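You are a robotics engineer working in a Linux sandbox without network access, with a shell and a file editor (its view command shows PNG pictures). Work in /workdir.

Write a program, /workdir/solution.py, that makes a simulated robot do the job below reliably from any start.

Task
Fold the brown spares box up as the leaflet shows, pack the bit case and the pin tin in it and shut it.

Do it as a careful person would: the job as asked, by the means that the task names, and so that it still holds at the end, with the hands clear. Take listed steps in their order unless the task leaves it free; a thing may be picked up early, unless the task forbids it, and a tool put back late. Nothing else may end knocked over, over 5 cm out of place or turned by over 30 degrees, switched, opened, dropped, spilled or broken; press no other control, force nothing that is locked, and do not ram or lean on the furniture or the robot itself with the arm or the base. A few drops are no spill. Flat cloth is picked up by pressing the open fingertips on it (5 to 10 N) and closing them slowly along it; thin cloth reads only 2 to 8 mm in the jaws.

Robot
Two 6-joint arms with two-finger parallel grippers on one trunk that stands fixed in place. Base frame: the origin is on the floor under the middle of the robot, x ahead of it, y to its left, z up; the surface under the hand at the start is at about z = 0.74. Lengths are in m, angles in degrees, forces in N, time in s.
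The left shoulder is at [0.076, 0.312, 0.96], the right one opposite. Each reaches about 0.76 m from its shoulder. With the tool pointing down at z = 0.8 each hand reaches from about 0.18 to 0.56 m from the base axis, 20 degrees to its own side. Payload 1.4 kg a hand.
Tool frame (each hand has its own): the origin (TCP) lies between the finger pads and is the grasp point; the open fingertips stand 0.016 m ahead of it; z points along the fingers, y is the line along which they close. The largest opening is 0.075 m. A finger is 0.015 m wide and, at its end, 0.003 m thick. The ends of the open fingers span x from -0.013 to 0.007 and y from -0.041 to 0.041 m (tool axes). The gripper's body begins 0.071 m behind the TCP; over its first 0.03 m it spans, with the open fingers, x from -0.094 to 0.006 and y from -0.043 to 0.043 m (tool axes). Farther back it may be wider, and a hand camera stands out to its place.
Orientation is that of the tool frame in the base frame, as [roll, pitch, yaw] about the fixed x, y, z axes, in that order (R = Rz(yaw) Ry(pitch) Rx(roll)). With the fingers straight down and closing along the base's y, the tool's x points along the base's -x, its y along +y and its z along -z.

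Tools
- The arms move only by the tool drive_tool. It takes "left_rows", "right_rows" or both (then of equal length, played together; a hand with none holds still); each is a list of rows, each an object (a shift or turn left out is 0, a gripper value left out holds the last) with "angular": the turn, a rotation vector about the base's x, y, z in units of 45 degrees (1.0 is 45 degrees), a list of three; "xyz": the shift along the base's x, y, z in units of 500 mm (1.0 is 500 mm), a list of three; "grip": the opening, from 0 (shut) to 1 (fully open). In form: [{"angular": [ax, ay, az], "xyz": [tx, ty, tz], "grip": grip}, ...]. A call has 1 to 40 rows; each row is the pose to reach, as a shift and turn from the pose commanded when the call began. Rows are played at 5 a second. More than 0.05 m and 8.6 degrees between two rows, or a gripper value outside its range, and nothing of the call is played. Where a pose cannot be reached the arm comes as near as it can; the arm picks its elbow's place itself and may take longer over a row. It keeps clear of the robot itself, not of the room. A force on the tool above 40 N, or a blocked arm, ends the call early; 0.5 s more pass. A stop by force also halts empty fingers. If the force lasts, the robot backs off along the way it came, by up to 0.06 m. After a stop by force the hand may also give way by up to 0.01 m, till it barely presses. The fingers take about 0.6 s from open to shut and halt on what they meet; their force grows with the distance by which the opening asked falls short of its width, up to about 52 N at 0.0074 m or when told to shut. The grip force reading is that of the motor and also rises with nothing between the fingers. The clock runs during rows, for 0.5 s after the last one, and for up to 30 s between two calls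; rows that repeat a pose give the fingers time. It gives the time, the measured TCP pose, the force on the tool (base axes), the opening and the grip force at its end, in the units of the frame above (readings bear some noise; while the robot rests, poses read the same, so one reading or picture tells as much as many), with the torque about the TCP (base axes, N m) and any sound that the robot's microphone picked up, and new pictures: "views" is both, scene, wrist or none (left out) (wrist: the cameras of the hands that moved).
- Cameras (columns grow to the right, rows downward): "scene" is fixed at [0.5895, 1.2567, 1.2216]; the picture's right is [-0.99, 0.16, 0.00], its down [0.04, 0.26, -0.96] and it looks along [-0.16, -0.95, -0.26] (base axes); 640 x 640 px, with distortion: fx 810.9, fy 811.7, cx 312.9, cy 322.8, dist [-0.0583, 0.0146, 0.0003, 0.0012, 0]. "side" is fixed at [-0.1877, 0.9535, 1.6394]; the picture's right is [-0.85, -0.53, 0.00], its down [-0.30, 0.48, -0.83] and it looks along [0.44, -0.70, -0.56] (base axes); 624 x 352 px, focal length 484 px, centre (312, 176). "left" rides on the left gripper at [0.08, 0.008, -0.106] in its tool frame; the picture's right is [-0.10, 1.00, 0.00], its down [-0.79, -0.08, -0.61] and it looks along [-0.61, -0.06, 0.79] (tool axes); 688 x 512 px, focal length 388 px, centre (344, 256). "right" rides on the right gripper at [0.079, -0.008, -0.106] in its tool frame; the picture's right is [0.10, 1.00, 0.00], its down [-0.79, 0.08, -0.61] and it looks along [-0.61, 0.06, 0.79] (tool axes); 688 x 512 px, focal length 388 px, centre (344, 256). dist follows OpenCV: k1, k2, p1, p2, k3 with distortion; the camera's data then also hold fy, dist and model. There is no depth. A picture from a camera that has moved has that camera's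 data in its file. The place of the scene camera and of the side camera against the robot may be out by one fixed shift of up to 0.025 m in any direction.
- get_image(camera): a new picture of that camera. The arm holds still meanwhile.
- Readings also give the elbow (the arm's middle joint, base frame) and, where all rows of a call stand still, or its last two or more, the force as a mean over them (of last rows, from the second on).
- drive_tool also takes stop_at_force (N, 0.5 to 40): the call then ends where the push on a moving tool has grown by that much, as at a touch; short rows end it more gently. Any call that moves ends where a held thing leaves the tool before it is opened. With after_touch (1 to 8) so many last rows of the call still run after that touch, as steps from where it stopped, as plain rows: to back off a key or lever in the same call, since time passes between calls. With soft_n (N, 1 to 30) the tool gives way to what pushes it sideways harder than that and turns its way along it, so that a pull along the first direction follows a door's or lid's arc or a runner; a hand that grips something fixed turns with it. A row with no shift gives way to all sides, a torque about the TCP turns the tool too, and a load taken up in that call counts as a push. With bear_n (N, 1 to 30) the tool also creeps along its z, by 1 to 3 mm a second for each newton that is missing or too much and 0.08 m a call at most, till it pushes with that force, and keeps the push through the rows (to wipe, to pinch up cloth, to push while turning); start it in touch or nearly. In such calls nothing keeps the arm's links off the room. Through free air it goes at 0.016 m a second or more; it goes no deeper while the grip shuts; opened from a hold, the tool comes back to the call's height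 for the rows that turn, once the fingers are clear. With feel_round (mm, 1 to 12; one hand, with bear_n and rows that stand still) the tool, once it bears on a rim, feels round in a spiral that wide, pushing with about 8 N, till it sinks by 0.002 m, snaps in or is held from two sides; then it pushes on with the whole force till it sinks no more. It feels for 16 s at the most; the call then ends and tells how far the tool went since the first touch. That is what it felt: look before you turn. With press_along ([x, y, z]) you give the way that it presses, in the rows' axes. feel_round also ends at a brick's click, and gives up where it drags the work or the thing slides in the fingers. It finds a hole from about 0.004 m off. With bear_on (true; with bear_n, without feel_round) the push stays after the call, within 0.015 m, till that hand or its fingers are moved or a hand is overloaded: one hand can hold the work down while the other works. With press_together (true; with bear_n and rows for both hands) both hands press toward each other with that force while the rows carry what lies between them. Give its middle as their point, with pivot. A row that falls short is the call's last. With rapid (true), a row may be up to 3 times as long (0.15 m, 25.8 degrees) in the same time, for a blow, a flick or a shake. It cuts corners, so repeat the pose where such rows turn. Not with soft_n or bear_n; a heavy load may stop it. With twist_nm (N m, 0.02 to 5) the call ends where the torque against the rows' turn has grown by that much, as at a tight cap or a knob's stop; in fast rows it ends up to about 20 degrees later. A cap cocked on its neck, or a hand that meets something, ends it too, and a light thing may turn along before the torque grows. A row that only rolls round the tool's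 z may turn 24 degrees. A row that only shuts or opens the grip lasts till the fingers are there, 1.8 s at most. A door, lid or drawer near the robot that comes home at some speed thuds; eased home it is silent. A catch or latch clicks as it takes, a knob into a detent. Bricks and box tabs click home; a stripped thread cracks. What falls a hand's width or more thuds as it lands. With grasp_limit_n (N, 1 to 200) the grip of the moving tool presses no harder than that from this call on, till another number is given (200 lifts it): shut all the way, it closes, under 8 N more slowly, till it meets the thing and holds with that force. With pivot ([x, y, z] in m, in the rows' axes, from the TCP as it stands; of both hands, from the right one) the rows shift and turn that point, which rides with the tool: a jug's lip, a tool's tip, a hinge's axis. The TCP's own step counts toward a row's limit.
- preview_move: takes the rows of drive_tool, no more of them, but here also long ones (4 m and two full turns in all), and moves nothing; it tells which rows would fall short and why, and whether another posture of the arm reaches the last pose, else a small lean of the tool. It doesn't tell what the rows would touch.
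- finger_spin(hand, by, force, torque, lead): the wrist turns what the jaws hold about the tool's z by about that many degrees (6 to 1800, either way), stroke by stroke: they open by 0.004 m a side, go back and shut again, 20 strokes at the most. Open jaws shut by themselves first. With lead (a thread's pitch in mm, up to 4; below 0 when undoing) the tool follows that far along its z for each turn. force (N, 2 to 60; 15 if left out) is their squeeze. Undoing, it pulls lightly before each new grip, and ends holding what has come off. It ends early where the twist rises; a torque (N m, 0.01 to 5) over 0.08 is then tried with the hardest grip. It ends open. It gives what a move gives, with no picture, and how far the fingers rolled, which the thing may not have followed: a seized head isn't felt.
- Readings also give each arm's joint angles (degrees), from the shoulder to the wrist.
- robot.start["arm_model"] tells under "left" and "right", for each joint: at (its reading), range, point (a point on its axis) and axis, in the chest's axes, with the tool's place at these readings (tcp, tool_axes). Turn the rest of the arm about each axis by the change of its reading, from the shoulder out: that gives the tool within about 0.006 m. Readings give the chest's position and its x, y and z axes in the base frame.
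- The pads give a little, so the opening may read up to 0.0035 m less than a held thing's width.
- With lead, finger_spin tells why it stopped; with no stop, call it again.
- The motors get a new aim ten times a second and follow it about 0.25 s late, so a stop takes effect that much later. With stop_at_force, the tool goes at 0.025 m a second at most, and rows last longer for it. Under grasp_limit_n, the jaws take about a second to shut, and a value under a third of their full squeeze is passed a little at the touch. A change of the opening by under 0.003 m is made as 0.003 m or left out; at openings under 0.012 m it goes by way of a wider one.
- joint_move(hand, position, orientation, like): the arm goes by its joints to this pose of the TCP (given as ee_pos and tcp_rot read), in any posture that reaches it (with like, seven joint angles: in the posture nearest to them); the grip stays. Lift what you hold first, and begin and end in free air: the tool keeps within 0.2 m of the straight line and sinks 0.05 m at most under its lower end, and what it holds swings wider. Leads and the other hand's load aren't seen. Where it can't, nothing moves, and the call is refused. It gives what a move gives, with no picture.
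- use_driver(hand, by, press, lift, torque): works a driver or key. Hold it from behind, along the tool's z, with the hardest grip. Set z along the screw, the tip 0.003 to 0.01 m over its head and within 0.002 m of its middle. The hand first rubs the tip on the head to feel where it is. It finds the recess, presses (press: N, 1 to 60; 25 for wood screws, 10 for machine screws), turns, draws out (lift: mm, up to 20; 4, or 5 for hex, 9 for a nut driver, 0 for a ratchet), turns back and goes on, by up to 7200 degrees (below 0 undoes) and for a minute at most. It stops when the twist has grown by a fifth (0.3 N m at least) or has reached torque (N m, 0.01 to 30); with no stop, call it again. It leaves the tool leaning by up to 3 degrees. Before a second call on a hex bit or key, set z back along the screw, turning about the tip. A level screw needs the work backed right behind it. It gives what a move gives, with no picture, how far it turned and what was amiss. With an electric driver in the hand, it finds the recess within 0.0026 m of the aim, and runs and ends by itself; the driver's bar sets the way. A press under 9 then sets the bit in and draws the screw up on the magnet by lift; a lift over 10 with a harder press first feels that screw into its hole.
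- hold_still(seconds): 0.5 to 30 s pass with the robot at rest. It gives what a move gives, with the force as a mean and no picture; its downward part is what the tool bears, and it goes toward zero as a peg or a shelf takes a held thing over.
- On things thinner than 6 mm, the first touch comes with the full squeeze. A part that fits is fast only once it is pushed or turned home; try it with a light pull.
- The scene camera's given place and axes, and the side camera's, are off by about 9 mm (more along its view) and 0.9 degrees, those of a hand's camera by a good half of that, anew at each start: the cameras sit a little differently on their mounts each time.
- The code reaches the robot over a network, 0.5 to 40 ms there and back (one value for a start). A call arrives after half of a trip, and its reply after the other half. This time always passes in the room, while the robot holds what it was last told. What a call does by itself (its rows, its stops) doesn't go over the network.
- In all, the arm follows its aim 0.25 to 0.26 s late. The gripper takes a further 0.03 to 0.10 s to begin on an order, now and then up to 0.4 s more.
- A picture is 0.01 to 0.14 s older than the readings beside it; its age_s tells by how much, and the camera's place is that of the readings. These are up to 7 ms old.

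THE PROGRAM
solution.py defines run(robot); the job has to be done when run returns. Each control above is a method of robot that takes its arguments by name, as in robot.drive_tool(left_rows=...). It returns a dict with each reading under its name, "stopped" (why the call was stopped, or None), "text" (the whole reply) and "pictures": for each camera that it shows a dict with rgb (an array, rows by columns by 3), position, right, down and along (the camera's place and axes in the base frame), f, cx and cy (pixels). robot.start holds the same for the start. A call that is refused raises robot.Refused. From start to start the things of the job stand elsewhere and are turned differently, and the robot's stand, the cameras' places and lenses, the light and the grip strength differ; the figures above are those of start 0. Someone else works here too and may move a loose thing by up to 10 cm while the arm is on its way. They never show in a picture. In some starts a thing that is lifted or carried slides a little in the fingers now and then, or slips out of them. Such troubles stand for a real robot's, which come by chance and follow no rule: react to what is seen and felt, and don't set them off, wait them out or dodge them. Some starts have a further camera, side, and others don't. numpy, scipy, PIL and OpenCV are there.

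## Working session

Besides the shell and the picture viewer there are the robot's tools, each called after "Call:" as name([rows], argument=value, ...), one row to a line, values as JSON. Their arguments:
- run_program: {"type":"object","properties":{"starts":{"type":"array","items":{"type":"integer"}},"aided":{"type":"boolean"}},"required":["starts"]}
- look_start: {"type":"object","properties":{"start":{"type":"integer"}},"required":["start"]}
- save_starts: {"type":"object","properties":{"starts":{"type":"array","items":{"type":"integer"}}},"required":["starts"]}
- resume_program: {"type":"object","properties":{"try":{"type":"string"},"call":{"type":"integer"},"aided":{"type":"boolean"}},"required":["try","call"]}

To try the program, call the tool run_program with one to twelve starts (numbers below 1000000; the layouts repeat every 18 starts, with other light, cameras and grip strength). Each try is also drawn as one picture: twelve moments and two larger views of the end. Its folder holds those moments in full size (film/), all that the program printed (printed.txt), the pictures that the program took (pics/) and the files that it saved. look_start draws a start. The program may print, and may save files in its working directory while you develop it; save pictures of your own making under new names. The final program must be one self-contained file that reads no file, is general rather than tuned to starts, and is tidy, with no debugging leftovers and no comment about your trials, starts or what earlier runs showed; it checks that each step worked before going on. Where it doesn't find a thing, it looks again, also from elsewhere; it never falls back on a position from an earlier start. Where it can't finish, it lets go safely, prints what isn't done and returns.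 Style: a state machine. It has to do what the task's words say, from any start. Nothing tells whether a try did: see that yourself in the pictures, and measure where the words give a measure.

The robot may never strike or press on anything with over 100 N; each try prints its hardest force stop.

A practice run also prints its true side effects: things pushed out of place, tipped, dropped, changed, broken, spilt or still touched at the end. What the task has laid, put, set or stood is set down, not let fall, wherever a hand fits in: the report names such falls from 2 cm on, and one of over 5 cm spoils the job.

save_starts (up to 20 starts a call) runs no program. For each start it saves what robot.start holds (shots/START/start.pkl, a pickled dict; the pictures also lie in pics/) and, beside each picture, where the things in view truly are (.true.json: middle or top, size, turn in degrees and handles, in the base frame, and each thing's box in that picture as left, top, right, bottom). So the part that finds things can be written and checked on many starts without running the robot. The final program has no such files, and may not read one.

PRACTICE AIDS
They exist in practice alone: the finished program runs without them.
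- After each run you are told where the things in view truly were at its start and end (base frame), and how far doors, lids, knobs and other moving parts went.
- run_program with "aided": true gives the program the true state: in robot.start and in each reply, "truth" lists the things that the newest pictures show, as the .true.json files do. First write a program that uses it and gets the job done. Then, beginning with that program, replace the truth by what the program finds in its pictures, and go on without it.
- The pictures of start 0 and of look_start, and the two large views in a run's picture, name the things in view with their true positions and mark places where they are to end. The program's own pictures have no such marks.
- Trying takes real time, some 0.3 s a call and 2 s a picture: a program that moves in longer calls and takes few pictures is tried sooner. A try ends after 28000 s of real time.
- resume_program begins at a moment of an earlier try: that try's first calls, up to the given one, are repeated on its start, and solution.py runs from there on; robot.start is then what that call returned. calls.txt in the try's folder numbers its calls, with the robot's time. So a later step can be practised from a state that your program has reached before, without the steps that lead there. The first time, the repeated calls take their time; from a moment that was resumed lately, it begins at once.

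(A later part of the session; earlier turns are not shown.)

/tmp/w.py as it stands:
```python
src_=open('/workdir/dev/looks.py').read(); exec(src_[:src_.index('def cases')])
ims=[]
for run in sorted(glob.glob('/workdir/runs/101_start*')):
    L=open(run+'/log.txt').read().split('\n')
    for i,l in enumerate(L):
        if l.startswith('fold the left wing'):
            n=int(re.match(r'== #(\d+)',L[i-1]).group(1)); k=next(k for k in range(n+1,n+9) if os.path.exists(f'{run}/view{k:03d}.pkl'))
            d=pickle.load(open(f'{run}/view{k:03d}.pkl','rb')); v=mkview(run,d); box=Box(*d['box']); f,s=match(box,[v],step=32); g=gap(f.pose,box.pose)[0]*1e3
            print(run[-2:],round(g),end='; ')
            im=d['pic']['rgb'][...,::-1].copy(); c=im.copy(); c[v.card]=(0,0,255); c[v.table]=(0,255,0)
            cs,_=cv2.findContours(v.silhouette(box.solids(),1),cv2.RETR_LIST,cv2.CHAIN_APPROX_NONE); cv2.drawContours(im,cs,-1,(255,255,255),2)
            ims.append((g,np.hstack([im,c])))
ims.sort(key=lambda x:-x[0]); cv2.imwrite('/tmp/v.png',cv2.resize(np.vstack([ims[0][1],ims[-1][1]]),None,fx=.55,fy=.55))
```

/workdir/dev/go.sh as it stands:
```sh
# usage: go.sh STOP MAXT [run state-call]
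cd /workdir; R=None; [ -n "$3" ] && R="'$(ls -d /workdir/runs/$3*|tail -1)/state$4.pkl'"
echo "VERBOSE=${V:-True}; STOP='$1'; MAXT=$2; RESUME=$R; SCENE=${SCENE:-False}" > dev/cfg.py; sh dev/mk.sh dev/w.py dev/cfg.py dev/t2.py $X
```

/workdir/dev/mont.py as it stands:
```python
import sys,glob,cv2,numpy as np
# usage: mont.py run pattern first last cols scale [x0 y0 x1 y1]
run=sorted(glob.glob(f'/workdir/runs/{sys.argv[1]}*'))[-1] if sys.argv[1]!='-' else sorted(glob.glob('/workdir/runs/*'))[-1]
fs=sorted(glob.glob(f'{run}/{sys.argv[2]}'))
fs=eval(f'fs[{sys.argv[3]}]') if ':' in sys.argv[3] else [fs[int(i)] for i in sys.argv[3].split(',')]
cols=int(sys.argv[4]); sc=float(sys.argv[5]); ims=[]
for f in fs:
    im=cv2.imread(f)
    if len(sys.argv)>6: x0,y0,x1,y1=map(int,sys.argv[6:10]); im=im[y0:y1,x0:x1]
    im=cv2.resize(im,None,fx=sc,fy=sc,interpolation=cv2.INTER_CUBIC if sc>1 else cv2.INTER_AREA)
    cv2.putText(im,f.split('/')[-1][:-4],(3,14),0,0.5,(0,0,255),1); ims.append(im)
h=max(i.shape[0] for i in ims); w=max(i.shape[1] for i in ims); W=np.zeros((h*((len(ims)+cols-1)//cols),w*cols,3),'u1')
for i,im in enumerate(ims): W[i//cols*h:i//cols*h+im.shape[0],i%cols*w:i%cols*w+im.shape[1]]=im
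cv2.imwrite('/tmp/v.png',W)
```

```bash
cd /workdir; cat runs/110_start79/log.txt | cut -c1-200; python3 dev/mont.py 110 'pics/*left.png' -4: 4 0.5
```

```text
== #256 t=517 real=0 bc [ 231.1 -154.4] err[ 2.2 -2.5] -0 pt [346.1 397. ] err[ 0.9 -5.1] 0
fold the left wing in
  #257 l [125.6  86.9 148. ] F[-1  0  0] w48.9/0  box[0 2 -0]
  #259 l [120.7  45.2 125.8] F[ 2  1 -1] w48.9/0  box[0 2 -0]
  #260 l [119.9  45.  126.1] F[-1  0 -1] w2.1/54  box[0 2 -0]
  #261 bw=42 l=32 box[-4 3 -0] t26
  #262 r [125.2 -85.8 148. ] F[-1  0  1] w49.9/0  box[-9 3 -0] t26
  #263 r [119.3 -47.3 129. ] F[0 0 1] w49.9/0  box[-9 3 -0] t26
  #264 r [119.1 -47.3 129.3] F[-2 -1  1] w2.1/54  box[-9 3 -0] t26
  #265 l [124.6  89.4 149.2] F[-1 -1  1] w30.2/0  box[-9 3 -0] t26
  #266 l [121.7 133.3 132.7] F[0 1 0] w50.2/0  box[-10 4 -0] t26
  #267 l [112.3 108.3 102.1] F[-1  1  0] w50.2/0  box[-10 4 -0] t26
  #268 l [111.1 108.8 100.4] F[1 1 0] w2.1/54  box[-10 4 -0] t26
  #269 >> None ['left hand out of reach, approached as far as the arm can: row 25 (row 25: the arm would meet the other arm; short by 0.004 m and 7.0 degrees)']
  #269 l [ 95.9  77.5 107. ] F[-2  2  1] w2.1/54 llw=124 l=30 lf=-4 box[-14 4 -0] t26
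  #270 l [101.  137.4 144.3] F[-1  1  1] w35.1/0 llw=64 lf=-0 box[-12 3 -0] t25
  #272 l [108.3 120.  105.8] F[-1 -1  1] w35.1/0  box[-12 4 -0] t25
  #273 l [111.  52. 106.] F[1 3 0] w7.8/5 r [108.8  62.5 107.6] F[-1 -3  0] w2.1/54 llw=172 box[-8 7 1] t27
  #274 r [122.3 -44.9 129.5] F[-1  0  1] w2.1/54 bw=44 llw=96 box[-5 6 -0] t26
  #275 l [126.   83.6 147.6] F[0 0 1] w50.4/0  box[-5 6 -0] t26
  #276 l [121.3  47.1 128.7] F[1 0 1] w50.4/0  box[-5 6 -0] t26
  #277 l [121.2  47.  128.2] F[0 1 0] w2.1/54  box[-6 6 -0] t26
  #278 r [122.9 -86.8 146.9] F[ 0  1 -1] w30.2/0  box[-6 6 -0] t26
  #279 l [158.3  48.   39.8] F[-3 -1  1] w2.1/54  box[-3 8 -2]
  #280 l [127.4  86.7 150.5] F[-1  0  0] w30.2/0  box[3 8 -1]
   refine 357 0.93
  #283 t=578 saw [345.2 112.9] 6.3 box[0 1 -1] lw=95/96 
== #283 t=578 real=141 bc [ 231.1 -154.4] err[ 2.2 -2.5] -0 pt [342.7 398.5] err[ 3.8 -7.6] 1
fold the right wing in
  #284 l [120.7  87.1 152.8] F[ 0 -1  0] w48.9/0  box[0 1 -1]
  #286 l [116.   47.6 130.5] F[1 0 1] w48.9/0  box[0 1 -1]
  #287 l [115.6  46.7 131.2] F[ 0 -1  0] w2.1/54 l=32 box[0 1 -1]
  #289 r [ 118.6 -133.1  134.8] F[1 1 0] w50.2/0  box[-9 2 -1] t24
  #290 r [ 110.8 -105.9  104.7] F[0 0 0] w50.2/0  box[-9 2 -1] t24
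  #291 r [ 110.7 -106.2  104.6] F[-1  0  0] w2.1/54  box[-9 2 0] t24
  #292 r [ 97.  -75.  110.5] F[-4 -5  1] w2.3/54 l=30 lf=-7 rlw=134 box[-19 -1 2] t24
  #293 r [ 101.6 -136.   147.2] F[-1 -1  0] w35.1/0 lf=0 rlw=75 box[-15 3 0] t24
  #294 r [ 105.4 -117.6  105.5] F[-2  0  0] w35.1/0  box[-15 3 0] t24
  #295 r [107.6 -49.6 110.9] F[ 1 -3  0] w7.8/4 l [106.4 -61.9 108.2] F[1 4 0] w2.1/54 rlw=172 box[-8 -1 -1] t26
  #296 l [116.4  46.3 131.3] F[-1  0  0] w2.1/54 rlw=96 box[-9 1 -1] t25
  #297 l [155.7  47.1  46.7] F[-1 -1  0] w2.1/54  box[-4 2 -1]
  #298 l [123.   83.4 152.3] F[-1 -1  0] w30.2/0  box[2 2 -1]
   refine 394 1.0
  #301 t=627 saw [346.  114.4] 5.8 box[1 1 -0] rw=90/96 
== #301 t=627 real=265 bc [ 231.1 -154.4] err[ 2.2 -2.5] -0 pt [342.5 398.2] err[ 4.  -7.4] 1
```

View /tmp/v.png

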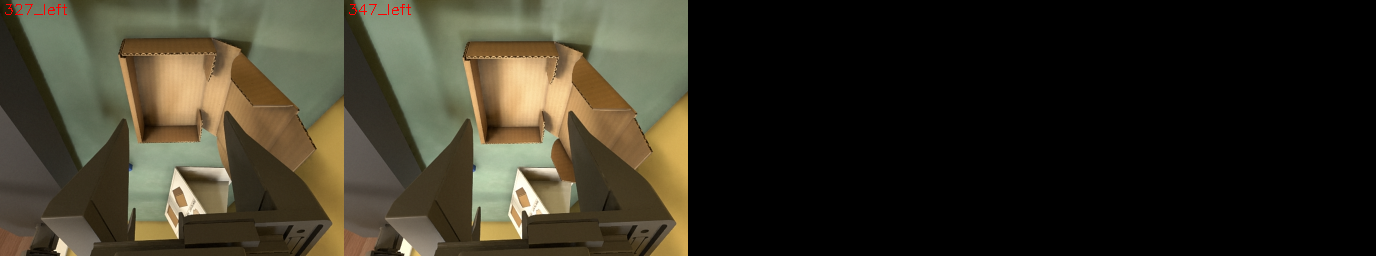

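```bash
cd /workdir; grep -h "lw=1[5-9]" runs/107_start*/log.txt runs/109*/log.txt | cut -c1-130; diff /tmp/src_107/6_fold.py src/6_fold.py
```

```text
  #300 l [116.5  57.8  99.1] F[0 4 0] w8.7/2 r [115.2  57.7  97. ] F[ 0 -2 -1] w2.3/56 llw=168 box[-10 -2 -0] t27
  #320 r [112.5 -59.6 100.8] F[ 0 -3  0] w9.3/2 l [110.3 -54.9  99. ] F[0 4 0] w2.3/57 rlw=167 box[-12 4 -0] t25
  #323 l [110.5  53.4 102.6] F[-2  1  1] w9.9/1 r [108.4  58.4 100.6] F[ 1 -3  0] w2.3/53 llw=169 box[-12 -1 -1] t22
  #342 r [106.4 -60.5 103.4] F[ 0 -5  0] w8.6/3 l [105.6 -56.  103.3] F[0 4 0] w2.1/53 rlw=166 box[-13 5 -0] t24
  #274 l [113.7  56.5 100.2] F[-1  3  1] w9.5/1 r [111.5  58.   99.5] F[ 1 -2  0] w2.2/54 llw=168 box[-8 -0 -0] t26
  #293 r [107.1 -61.  101.9] F[-2 -3  0] w9.5/1 l [107.3 -56.8 101.6] F[0 3 0] w2.2/54 rlw=166 box[-11 3 1] t24
  #284 l [109.5  56.2 104.6] F[0 2 0] w9.0/1 r [105.1  59.2 103.9] F[ 0 -2 -1] w2.2/50 llw=170 box[-6 1 1] t22
  #304 r [102.9 -63.4 101.1] F[-1 -5  0] w9.9/2 l [106.4 -56.3 101.4] F[ 0  4 -1] w2.2/50 rlw=162 box[-9 5 1] t20
  #296 l [108.   59.5 104. ] F[-1  4  0] w10.4/2 r [106.8  58.6 104.7] F[ 0 -4  0] w2.4/51 llw=166 box[-8 -2 -0] t23
  #315 r [104.8 -60.1 103.9] F[-1 -3  1] w9.4/2 l [104.2 -57.1 102.5] F[-1  4  0] w2.3/51 rlw=167 box[-10 2 -0] t22
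  #272 l [113.   56.4 100.9] F[1 3 0] w9.6/2 r [112.2  58.   98.9] F[ 0 -3  0] w2.3/54 llw=168 box[-12 -1 1] t26
  #291 r [110.4 -58.9 103.5] F[ 0 -4  0] w10.1/2 l [109.5 -57.9 103.6] F[0 4 0] w2.3/54 rlw=166 box[-13 2 1] t27
  #312 l [114.5  56.  101.4] F[-1  2  1] w9.4/1 r [111.9  59.   99.7] F[ 0 -2  0] w2.2/59 llw=169 box[-9 0 -1] t26
  #331 r [111.6 -56.3 103.1] F[ 0 -3  1] w9.5/2 l [110.9 -57.6 101.4] F[0 2 0] w2.2/60 rlw=167 box[-11 3 -0] t26
  #272 l [107.3  55.3 106. ] F[0 3 0] w8.9/2 r [105.3  58.5 105. ] F[ 0 -3 -1] w2.2/54 llw=169 box[-7 -0 0] t22
  #291 r [103.4 -58.8 107. ] F[-1 -2  1] w9.7/1 l [103.8 -57.8 107.4] F[1 3 0] w2.2/54 bw=46 l=30 rlw=167 box[-9 2 0] t24
  #297 l [114.1  57.3 101.9] F[0 3 1] w10.4/1 r [110.8  59.3 100.7] F[ 0 -3 -1] w2.3/53 llw=166 box[-12 -2 1] t24
  #316 r [109.5 -54.6 104.2] F[-1 -2  1] w9.3/2 l [109.6 -58.3 102.6] F[0 2 0] w2.3/53 rlw=169 box[-12 0 1] t26
  #283 l [111.8  61.7 100.9] F[-1  4  0] w9.7/3 r [109.7  55.6  99.5] F[ 0 -5  0] w2.4/50 llw=162 box[-7 -7 -0] t22
  #302 r [105.4 -58.7 104.6] F[ 0 -4  0] w10.2/1 l [106.6 -57.5 103.7] F[-1  4  0] w2.2/50 rlw=166 box[-7 0 0] t23
  #298 l [112.4  59.  101.2] F[0 3 1] w8.8/2 r [110.5  57.5  99.2] F[ 1 -4 -1] w2.2/57 llw=168 box[-8 -2 -1] t27
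  #318 r [109.4 -64.6 100. ] F[-1 -6  0] w9.9/2 l [108.9 -54.7 100.4] F[-1  5  0] w2.2/57 l=30 rlw=161 box[-14 8 1] t24
  #314 l [113.4  56.3 102.6] F[0 3 1] w8.6/2 r [110.6  58.9 101.9] F[ 0 -3 -1] w2.1/54 llw=170 box[-10 2 -0] t25
  #333 r [110.3 -58.  104.8] F[-1 -3  1] w10.4/1 l [110.7 -57.3 102. ] F[0 3 1] w2.1/54 rlw=166 box[-9 3 -0] t27
  #295 l [113.4  57.3 100.1] F[0 3 0] w10.0/1 r [111.7  58.1  99.7] F[ 0 -3 -1] w2.0/54 llw=168 box[-7 0 -0] t28
  #313 r [108.7 -58.1 103.1] F[-1 -4  0] w9.7/2 l [110.  -59.3 103.9] F[0 3 0] w2.2/54 rlw=167 box[-12 1 -0] t26
  #268 l [109.4  58.  103.4] F[-1  3  1] w10.1/1 r [107.5  57.8 101.4] F[ 0 -4 -1] w2.1/53 llw=166 box[-9 0 -0] t24
  #286 r [106.  -58.4 105.3] F[-1 -3  0] w9.6/2 l [106.2 -56.9 104.6] F[0 3 1] w2.1/53 rlw=167 box[-9 6 -0] t25
36c36
<     def beside(self, side, v, z, lean=35, push=(0, 0, 0)):
---
>     def beside(self, side, v, z, lean=36, push=(0, 0, 0)):
38c38
<         return self.at((0, e * v, z), hand(0, lean, -e * 80), push=push)
---
>         return self.at((0, e * v, z), turn(X, -e * lean) @ hand(0, 0.45 * lean), push=push)
123c123
<         self.play({side: [self.beside(side, 152, 25)], other: [hold.up(17)]}, 0.2)
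---
>         self.play({side: [self.beside(side, 151, 25, 28)], other: [hold.up(17)]}, 0.2)
141,142c141
<             tilt, heading = np.interp(angle, (40, 85), (31, 0)), np.interp(angle, (10, 75), (55, 0))
<             rot = turn(X, -e * tilt) @ hand(e * heading, 5, 0)
---
>             rot = turn(X, -e * np.interp(angle, (0, 45, 85), (17, 26, 0))) @ hand(0, np.interp(angle, (0, 45), (14, 5)))
399a399,422
>     def on_lid(self, side):
>         """The waypoints from which, and on which, this hand clamps the lid clear of the wing."""
>         hold = self.astride(side, "lid", (FLAP_FOLD - 10, 47, CARD / 2), 63)
>         return [hold.opened(50).back(44), hold.opened(50)]
> 
>     def clamp(self, side):
>         self.play({side: self.on_lid(side)[1:]}, 0.08)
>         self.grip(side, CARD)
> 
>     def unclamp(self, side):
>         way = self.rig[side].way.opened(30)
>         self.play({side: [way, way.back(44)]})
> 
>     def hand_over(self, taker):
>         self.travel({taker: self.on_lid(taker)[0]})
>         self.clamp(taker)
>         self.unclamp(OTHER[taker])
> 
>     def rock(self, side, degrees):
>         """Tilt the box about the foot of its front by the clamped lid."""
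>         way, motions = self.rig[side].way, [self.tipping((-63, 0, 0), Y, s * degrees) for s in (0.5, 1)]
>         self.play({side: [way.moved(motion) for motion in motions]}, 0.08, 25)
>         self.box = self.box.at(motions[-1] @ self.box.pose)
> 
401,411c424,432
<         """Clamp the lid with the other hand and tilt the box by it into reach. A twist sets the wing
<         nearly square, and a squeeze so square that it will pass inside the side."""
<         other, level = OTHER[side], self.box
<         tilt = self.tipping((-63, 0, 0), Y, level["back"] + level["lid"] - 100)
<         clear_of_wing = level[other + " wing"] > 30
<         hold = self.astride(other, "lid", (FLAP_FOLD - 10, 47 if clear_of_wing else 58, CARD / 2), 63)
<         self.approach({side: self.beside(side, 130, 190, 15), other: hold.opened(50).back(44)})
<         self.play({other: [hold.opened(50)]}, 0.08)
<         self.grip(other, CARD)
<         self.play({other: [hold.moved(blend(np.eye(4), tilt, s)) for s in (0.5, 1)]}, 0.08, 25)
<         self.box = level.at(tilt @ level.pose)
---
>         """Tilt the box into reach by its lid, with the other hand if that has room, and have that hand hold it.
>         A twist sets the wing nearly square, and a squeeze so square that it will pass inside the side."""
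>         other, tilt = OTHER[side], self.box["back"] + self.box["lid"] - 100
>         lifter = max(other, side, key=lambda arm: min(0.015, self.leeway(self.on_lid(arm)[0].hull())))
>         self.approach({OTHER[lifter]: self.beside(OTHER[lifter], 130, 190, 15), lifter: self.on_lid(lifter)[0]})
>         self.clamp(lifter)
>         self.rock(lifter, tilt)
>         if lifter == side:
>             self.hand_over(other)
415,417c436,440
<         self.play({other: [hold.moved(blend(tilt, np.eye(4), s)) for s in (0.5, 1)]}, 0.08, 25)
<         self.box = level.bent({side + " wing": 89})
<         self.play({other: [hold.opened(30), hold.opened(30).back(44)]})
---
>         self.box = self.box.bent({side + " wing": 89})
>         if lifter == side:
>             self.hand_over(side)
>         self.rock(lifter, -tilt)
>         self.unclamp(lifter)
```

```bash
cd /workdir; sed -i 's/        hold = self.astride(side, "lid", (FLAP_FOLD - 10, 47, CARD \/ 2), 63)/        hold = self.astride(side, "lid", (FLAP_FOLD - 10, 47 if self.box[side + " wing"] > 30 else 58, CARD \/ 2), 63)/' src/6_fold.py; grep -n "FLAP_FOLD - 10" src/6_fold.py; V=True sh dev/go.sh 'flap' 3 109_start79 256; sed -n '/def squeezing/,/def square_wings/p' src/6_fold.py; sed -n '/def squeezing/,/def square_wings/p' runs/109_start79/solution.py | diff - <(sed -n '/def squeezing/,/def square_wings/p' src/6_fold.py)
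```

```text
401:        hold = self.astride(side, "lid", (FLAP_FOLD - 10, 47 if self.box[side + " wing"] > 30 else 58, CARD / 2), 63)
    def squeezing(self, side, out, slant):
        """The waypoints on which the jaws come to a standing wing, so far out on the lid; those on which
        a fingertip pushes it inward and squeezes it against the lid; and those on which they leave."""
        def jaws(v, before, behind, push=(0, 0), out=out):
            push = self.box.local("lid")[:3, :3] @ (0, -SIDES[side] * push[0], push[1])
            return self.astride(side, "lid", (LID_FOLD + out, v, (before - behind) / 2), slant, None,
                                push).opened(before + behind)

        return ([jaws(118, 25, 10)],
                [jaws(97, 26, 10), jaws(90, 29, 9, (1.2, 0.3)), jaws(82, 27, 4, (2.5, 0)), jaws(72, 23, 0, (3.5, 0)),
                 jaws(64, 16, 0, (4, 0)), jaws(58, 10, 0, (4, 0))],
                [jaws(60, 25, 0), jaws(62, 42, 0), jaws(62, 50, 7), jaws(112, 50, 7, out=2 * out - 12)])

    def squeeze_wing(self, side):
        come, inward, leave = self.squeezing(side, 76, 60)
        hold = self.rig[OTHER[side]].way
        against = [replace(hold, push=-way.push, point=apply(inv(hold.pose) @ way.pose, way.point)) for way in inward]
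        self.rig.reset(side)
        self.play({side: come})
        self.play({side: inward, OTHER[side]: against}, 0.04, hold=3)
        self.twisted -= {side}
        self.play({side: leave, OTHER[side]: [hold]}, 0.08)

    def square_wings(self):
```

Call:
resume_program(try="109_start79", call=256, aided=true)

```text
start 79: the program ran to its end; ended at 627 s after 44 calls; force stops 0; side effects: none; picture: runs/111_start79/film.png
truly, at the start (base frame, m): brown spares box middle [0.336, 0.039, 0.741], turned -94.0 degrees; bit case middle [0.237, -0.151, 0.749], turned 40.0 degrees; brown spares box inside top [0.338, 0.039, 0.743], turned -94.0 degrees; pin tin middle [0.475, 0.345, 0.749], turned -90.0 degrees; brown spares box right side middle [0.328, -0.074, 0.741], turned to 0.0 degrees (shut 90.0, open 0.0); brown spares box right back ear middle [0.41, -0.08, 0.741], turned to 0.0 degrees (shut 90.0, open 0.0); brown spares box right front ear middle [0.243, -0.067, 0.741], turned to -0.0 degrees (shut 90.0, open 0.0); brown spares box back wall middle [0.419, 0.033, 0.741], turned to -0.0 degrees (shut 90.0, open 0.0); brown spares box front wall middle [0.253, 0.046, 0.741], turned to -0.0 degrees (shut 90.0, open 0.0); brown spares box right lid wing middle [0.492, -0.076, 0.741], turned to 0.0 degrees (shut 90.0, open 0.0); brown spares box wall top middle [0.229, 0.048, 0.741], turned to -0.0 degrees (shut 90.0, open 0.0); brown spares box inner wall middle [0.204, 0.05, 0.741], turned to 0.0 degrees (shut 90.0, open 0.0); brown spares box lid middle [0.497, 0.027, 0.741], turned to -0.0 degrees (shut 90.0, open 0.0); brown spares box left side middle [0.345, 0.152, 0.741], turned to 0.0 degrees (shut 90.0, open 0.0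); brown spares box left back ear middle [0.428, 0.145, 0.741], turned to 0.0 degrees (shut 90.0, open 0.0); brown spares box left front ear middle [0.26, 0.159, 0.741], turned to -0.0 degrees (shut 90.0, open 0.0)
truly, at the end (base frame, m): brown spares box middle [0.345, 0.117, 0.741], turned -83.0 degrees; bit case middle [0.237, -0.151, 0.749], turned 40.0 degrees; brown spares box inside top [0.346, 0.118, 0.743], turned -83.0 degrees; pin tin middle [0.344, 0.398, 0.749], turned -162.0 degrees; brown spares box left lid wing middle [0.425, 0.214, 0.832], turned to 92.2 degrees (shut 90.0, open 0.0); brown spares box right lid wing middle [0.445, 0.043, 0.832], turned to 92.9 degrees (shut 90.0, open 0.0); brown spares box right side middle [0.356, 0.026, 0.763], turned to 88.5 degrees (shut 90.0, open 0.0); brown spares box left side middle [0.333, 0.209, 0.763], turned to 88.5 degrees (shut 90.0, open 0.0); brown spares box lid flap middle [0.466, 0.132, 0.897], turned to 0.2 degrees (shut 90.0, open 0.0); brown spares box left back ear middle [0.393, 0.192, 0.764], turned to 91.7 degrees (shut 90.0, open 0.0); brown spares box wall top middle [0.286, 0.11, 0.785], turned to 78.4 degrees (shut 90.0, open 0.0); brown spares box right back ear middle [0.41, 0.057, 0.764], turned to 90.9 degrees (shut 90.0, open 0.0); brown spares box lid middle [0.45, 0.13, 0.826], turned to 34.9 degrees (shut 90.0, open 0.0); brown spares box inner wall middle [0.29, 0.111, 0.765], turned to 100.4 degrees (shut 90.0, open 0.0); brown spares box front wall middle [0.283, 0.11, 0.763], turned to 89.4 degrees (shut 90.0, open 0.0); brown spares box back wall middle [0.422, 0.127, 0.756], turned to 42.3 degrees (shut 90.0, open 0.0)
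truly, parts that move: brown spares box right side turns from 90 (shut) to 0 (open) degrees: 0 at the start, 0 to 88.7 on the way, 88.5 at the end; brown spares box right back ear turns from 90 (shut) to 0 (open) degrees: 0 at the start, 0 to 91 on the way, 90.9 at the end; brown spares box right front ear turns from 90 (shut) to 0 (open) degrees: -0 at the start, -0 to -0 on the way, -0 at the end; brown spares box back wall turns from 90 (shut) to 0 (open) degrees: -0 at the start, -0 to 46.3 on the way, 42.3 at the end; brown spares box front wall turns from 90 (shut) to 0 (open) degrees: -0 at the start, -0 to 89.4 on the way, 89.4 at the end; brown spares box right lid wing turns from 90 (shut) to 0 (open) degrees: 0 at the start, -0.5 to 165.1 on the way, 92.9 at the end; brown spares box wall top turns from 90 (shut) to 0 (open) degrees: -0 at the start, -0 to 78.5 on the way, 78.4 at the end; brown spares box inner wall turns from 90 (shut) to 0 (open) degrees: 0 at the start, 0 to 100.4 on the way, 100.4 at the end
calls 300 real 246 troubles 0 == #300 t=627 real=246 bc [ 231.1 -154.4] err[ 2.2 -2.5] -0 pt [346.1 397. ] err[ 0.9 -5.1] 0
```

```bash
cd /workdir; cat runs/111_start79/log.txt | cut -c1-200
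```

```text
== #256 t=517 real=0 bc [ 231.1 -154.4] err[ 2.2 -2.5] -0 pt [346.1 397. ] err[ 0.9 -5.1] 0
fold the left wing in
  #257 l [126.2  97.6 148.7] F[-1  0  0] w48.9/0  box[0 2 -0]
  #259 l [121.2  56.4 125.8] F[1 0 0] w48.9/0  box[0 2 -0]
  #260 l [120.5  56.1 127. ] F[-1  0  0] w2.1/54  box[1 2 -0]
  #261 bw=42 l=33 box[-4 3 -0] t25
  #262 r [127.2 -98.9 149. ] F[0 0 0] w49.9/0  box[-9 3 -0] t25
  #263 r [120.5 -57.  132.2] F[-2 -1  0] w49.9/0  box[-9 3 -0] t25
  #264 r [120.  -56.4 132.5] F[-2 -1  2] w2.3/54  box[-8 4 -0] t25
  #265 l [125.5  98.7 147.2] F[-2 -1  1] w30.2/0  box[-8 4 -0] t25
  #266 l [120.9 132.9 131.4] F[ 0  0 -1] w49.9/0  box[-9 4 -0] t25
  #267 l [113.1 107.7 101.7] F[ 1 -1  0] w49.9/0  box[-9 4 -0] t25
  #268 l [113.  107.8 100.2] F[1 1 1] w2.1/55  box[-9 4 -0] t25
  #269 l [ 97.3  74.8 106.7] F[-3  3  0] w2.1/54 llw=131 l=30 lf=-6 box[-16 4 -2] t24
  #270 l [104.5 137.4 142. ] F[0 0 0] w35.1/0 llw=74 lf=0 box[-16 4 -0] t24
  #271 l [106.6 120.6 101.9] F[-2 -1  0] w35.1/0  box[-16 4 -0] t24
  #272 l [109.8  61.7 100.3] F[0 3 0] w9.9/2 r [109.   58.1 103. ] F[ 0 -4  0] w2.3/54 bw=45 llw=164 l=32 box[-10 1 -0] t23
  #273 r [120.1 -59.2 127.5] F[-1  0 -1] w2.3/54 llw=92 box[-9 0 -0] t23
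  #274 l [128.6  85.2 149.2] F[0 1 0] w50.4/0  box[-9 0 -0] t23
  #275 l [118.7  46.8 126.8] F[0 1 0] w50.4/0  box[-9 0 -0] t23
  #276 l [120.1  47.5 126.2] F[1 1 0] w2.3/54  box[-10 1 -0] t23
  #277 r [125.7 -97.9 146.3] F[1 0 0] w30.4/0  box[-9 0 -0] t23
  #278 l [159.3  50.2  40.7] F[0 1 2] w2.3/54 bw=40 l=38 box[-7 3 -0] t3
  #279 l [126.9  90.3 146.1] F[-1  0  0] w30.4/0 l=35 box[-2 3 -0]
   refine 377 1.0
  #282 t=579 saw [341.1 109.2] 6.6 box[0 0 -0] lw=97/92 
== #282 t=579 real=149 bc [ 231.1 -154.4] err[ 2.2 -2.5] -0 pt [346.1 397. ] err[ 0.9 -5.1] 0
fold the right wing in
  #283 l [122.1  88.7 149.7] F[-1 -1  0] w48.9/0  box[0 0 -0]
  #285 l [116.9  47.1 127.8] F[1 1 1] w48.9/0  box[0 0 -0]
  #286 l [116.   46.1 129.1] F[0 0 0] w2.1/54  box[-1 1 -1]
  #287 bw=44 l=34 box[-3 5 -1] t23
  #288 r [ 116.5 -133.4  132.6] F[0 1 0] w50.4/0  box[-8 5 -1] t23
  #289 r [ 110.3 -107.   102.7] F[-1 -1  0] w50.4/0  box[-8 5 -1] t23
  #290 r [ 109.4 -106.8  101.9] F[-1  0  0] w2.1/54  box[-8 4 -1] t23
  #291 r [ 94.4 -73.6 109.6] F[-4 -4  0] w2.3/54 l=31 lf=-6 rlw=132 box[-15 1 -0] t23
  #292 r [ 103.  -135.2  143.9] F[-2 -2  1] w35.1/0 lf=0 rlw=74 box[-11 4 -0] t23
  #293 r [ 108.8 -118.5  107.6] F[-2  0  1] w35.1/0  box[-11 4 -0] t23
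  #294 r [105.8 -58.2 103. ] F[-2 -3  0] w10.1/2 l [106.  -55.3 100.6] F[ 1  4 -1] w2.1/54 bw=46 l=32 rlw=165 box[-7 7 -0] t22
  #295 l [114.8  50.6 127.4] F[-1  0  0] w2.1/54 rlw=93 box[-9 7 -1] t22
  #296 l [154.4  48.1  45.6] F[-1 -1 -1] w2.1/54 bw=42 l=35 box[-4 2 -1]
  #297 l [123.1  87.6 147.9] F[-1  0  1] w30.2/0  box[2 2 -1]
   refine 406 1.0
  #300 t=627 saw [341.6 111.5] 6.0 box[1 -0 -0] rw=90/93 
== #300 t=627 real=246 bc [ 231.1 -154.4] err[ 2.2 -2.5] -0 pt [346.1 397. ] err[ 0.9 -5.1] 0
```

```bash
cd /workdir && wc -l src/*.py && cat dev/mk.sh dev/go.sh dev/tr.sh && awk 'length>120' src/*.py | head
```

```text
  141 src/1_math.py
  273 src/2_arm.py
  120 src/3_box.py
  215 src/4_see.py
  275 src/5_base.py
  518 src/6_fold.py
  176 src/7_pack.py
  127 src/8_job.py
 1845 total
cd /workdir; cat src/[1-9]_*.py "$@" > solution.py
# usage: go.sh STOP MAXT [run state-call]
cd /workdir; R=None; [ -n "$3" ] && R="'$(ls -d /workdir/runs/$3*|tail -1)/state$4.pkl'"
echo "VERBOSE=${V:-True}; STOP='$1'; MAXT=$2; RESUME=$R; SCENE=${SCENE:-False}" > dev/cfg.py; sh dev/mk.sh dev/w.py dev/cfg.py dev/t2.py $X
# troubles and repeats of a batch
cd /workdir; for r in runs/$1*; do echo -n "${r##*t} "; grep -E '^[a-zA-Z]|trouble' $r/log.txt | grep -v -E '^(cal|off)' | sed -E 's/ the / /g; s/ over until.*//' | cut -c1-70 | awk '/trouble/{print "[" p " ->" $0 "]"; next} {if($0==p && $0!~/^(put|move|pack)/) print "[again " $0 "]"; p=$0}' | tr '\n' ' ' | sed -E 's/ +trouble://g'; echo; done
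```

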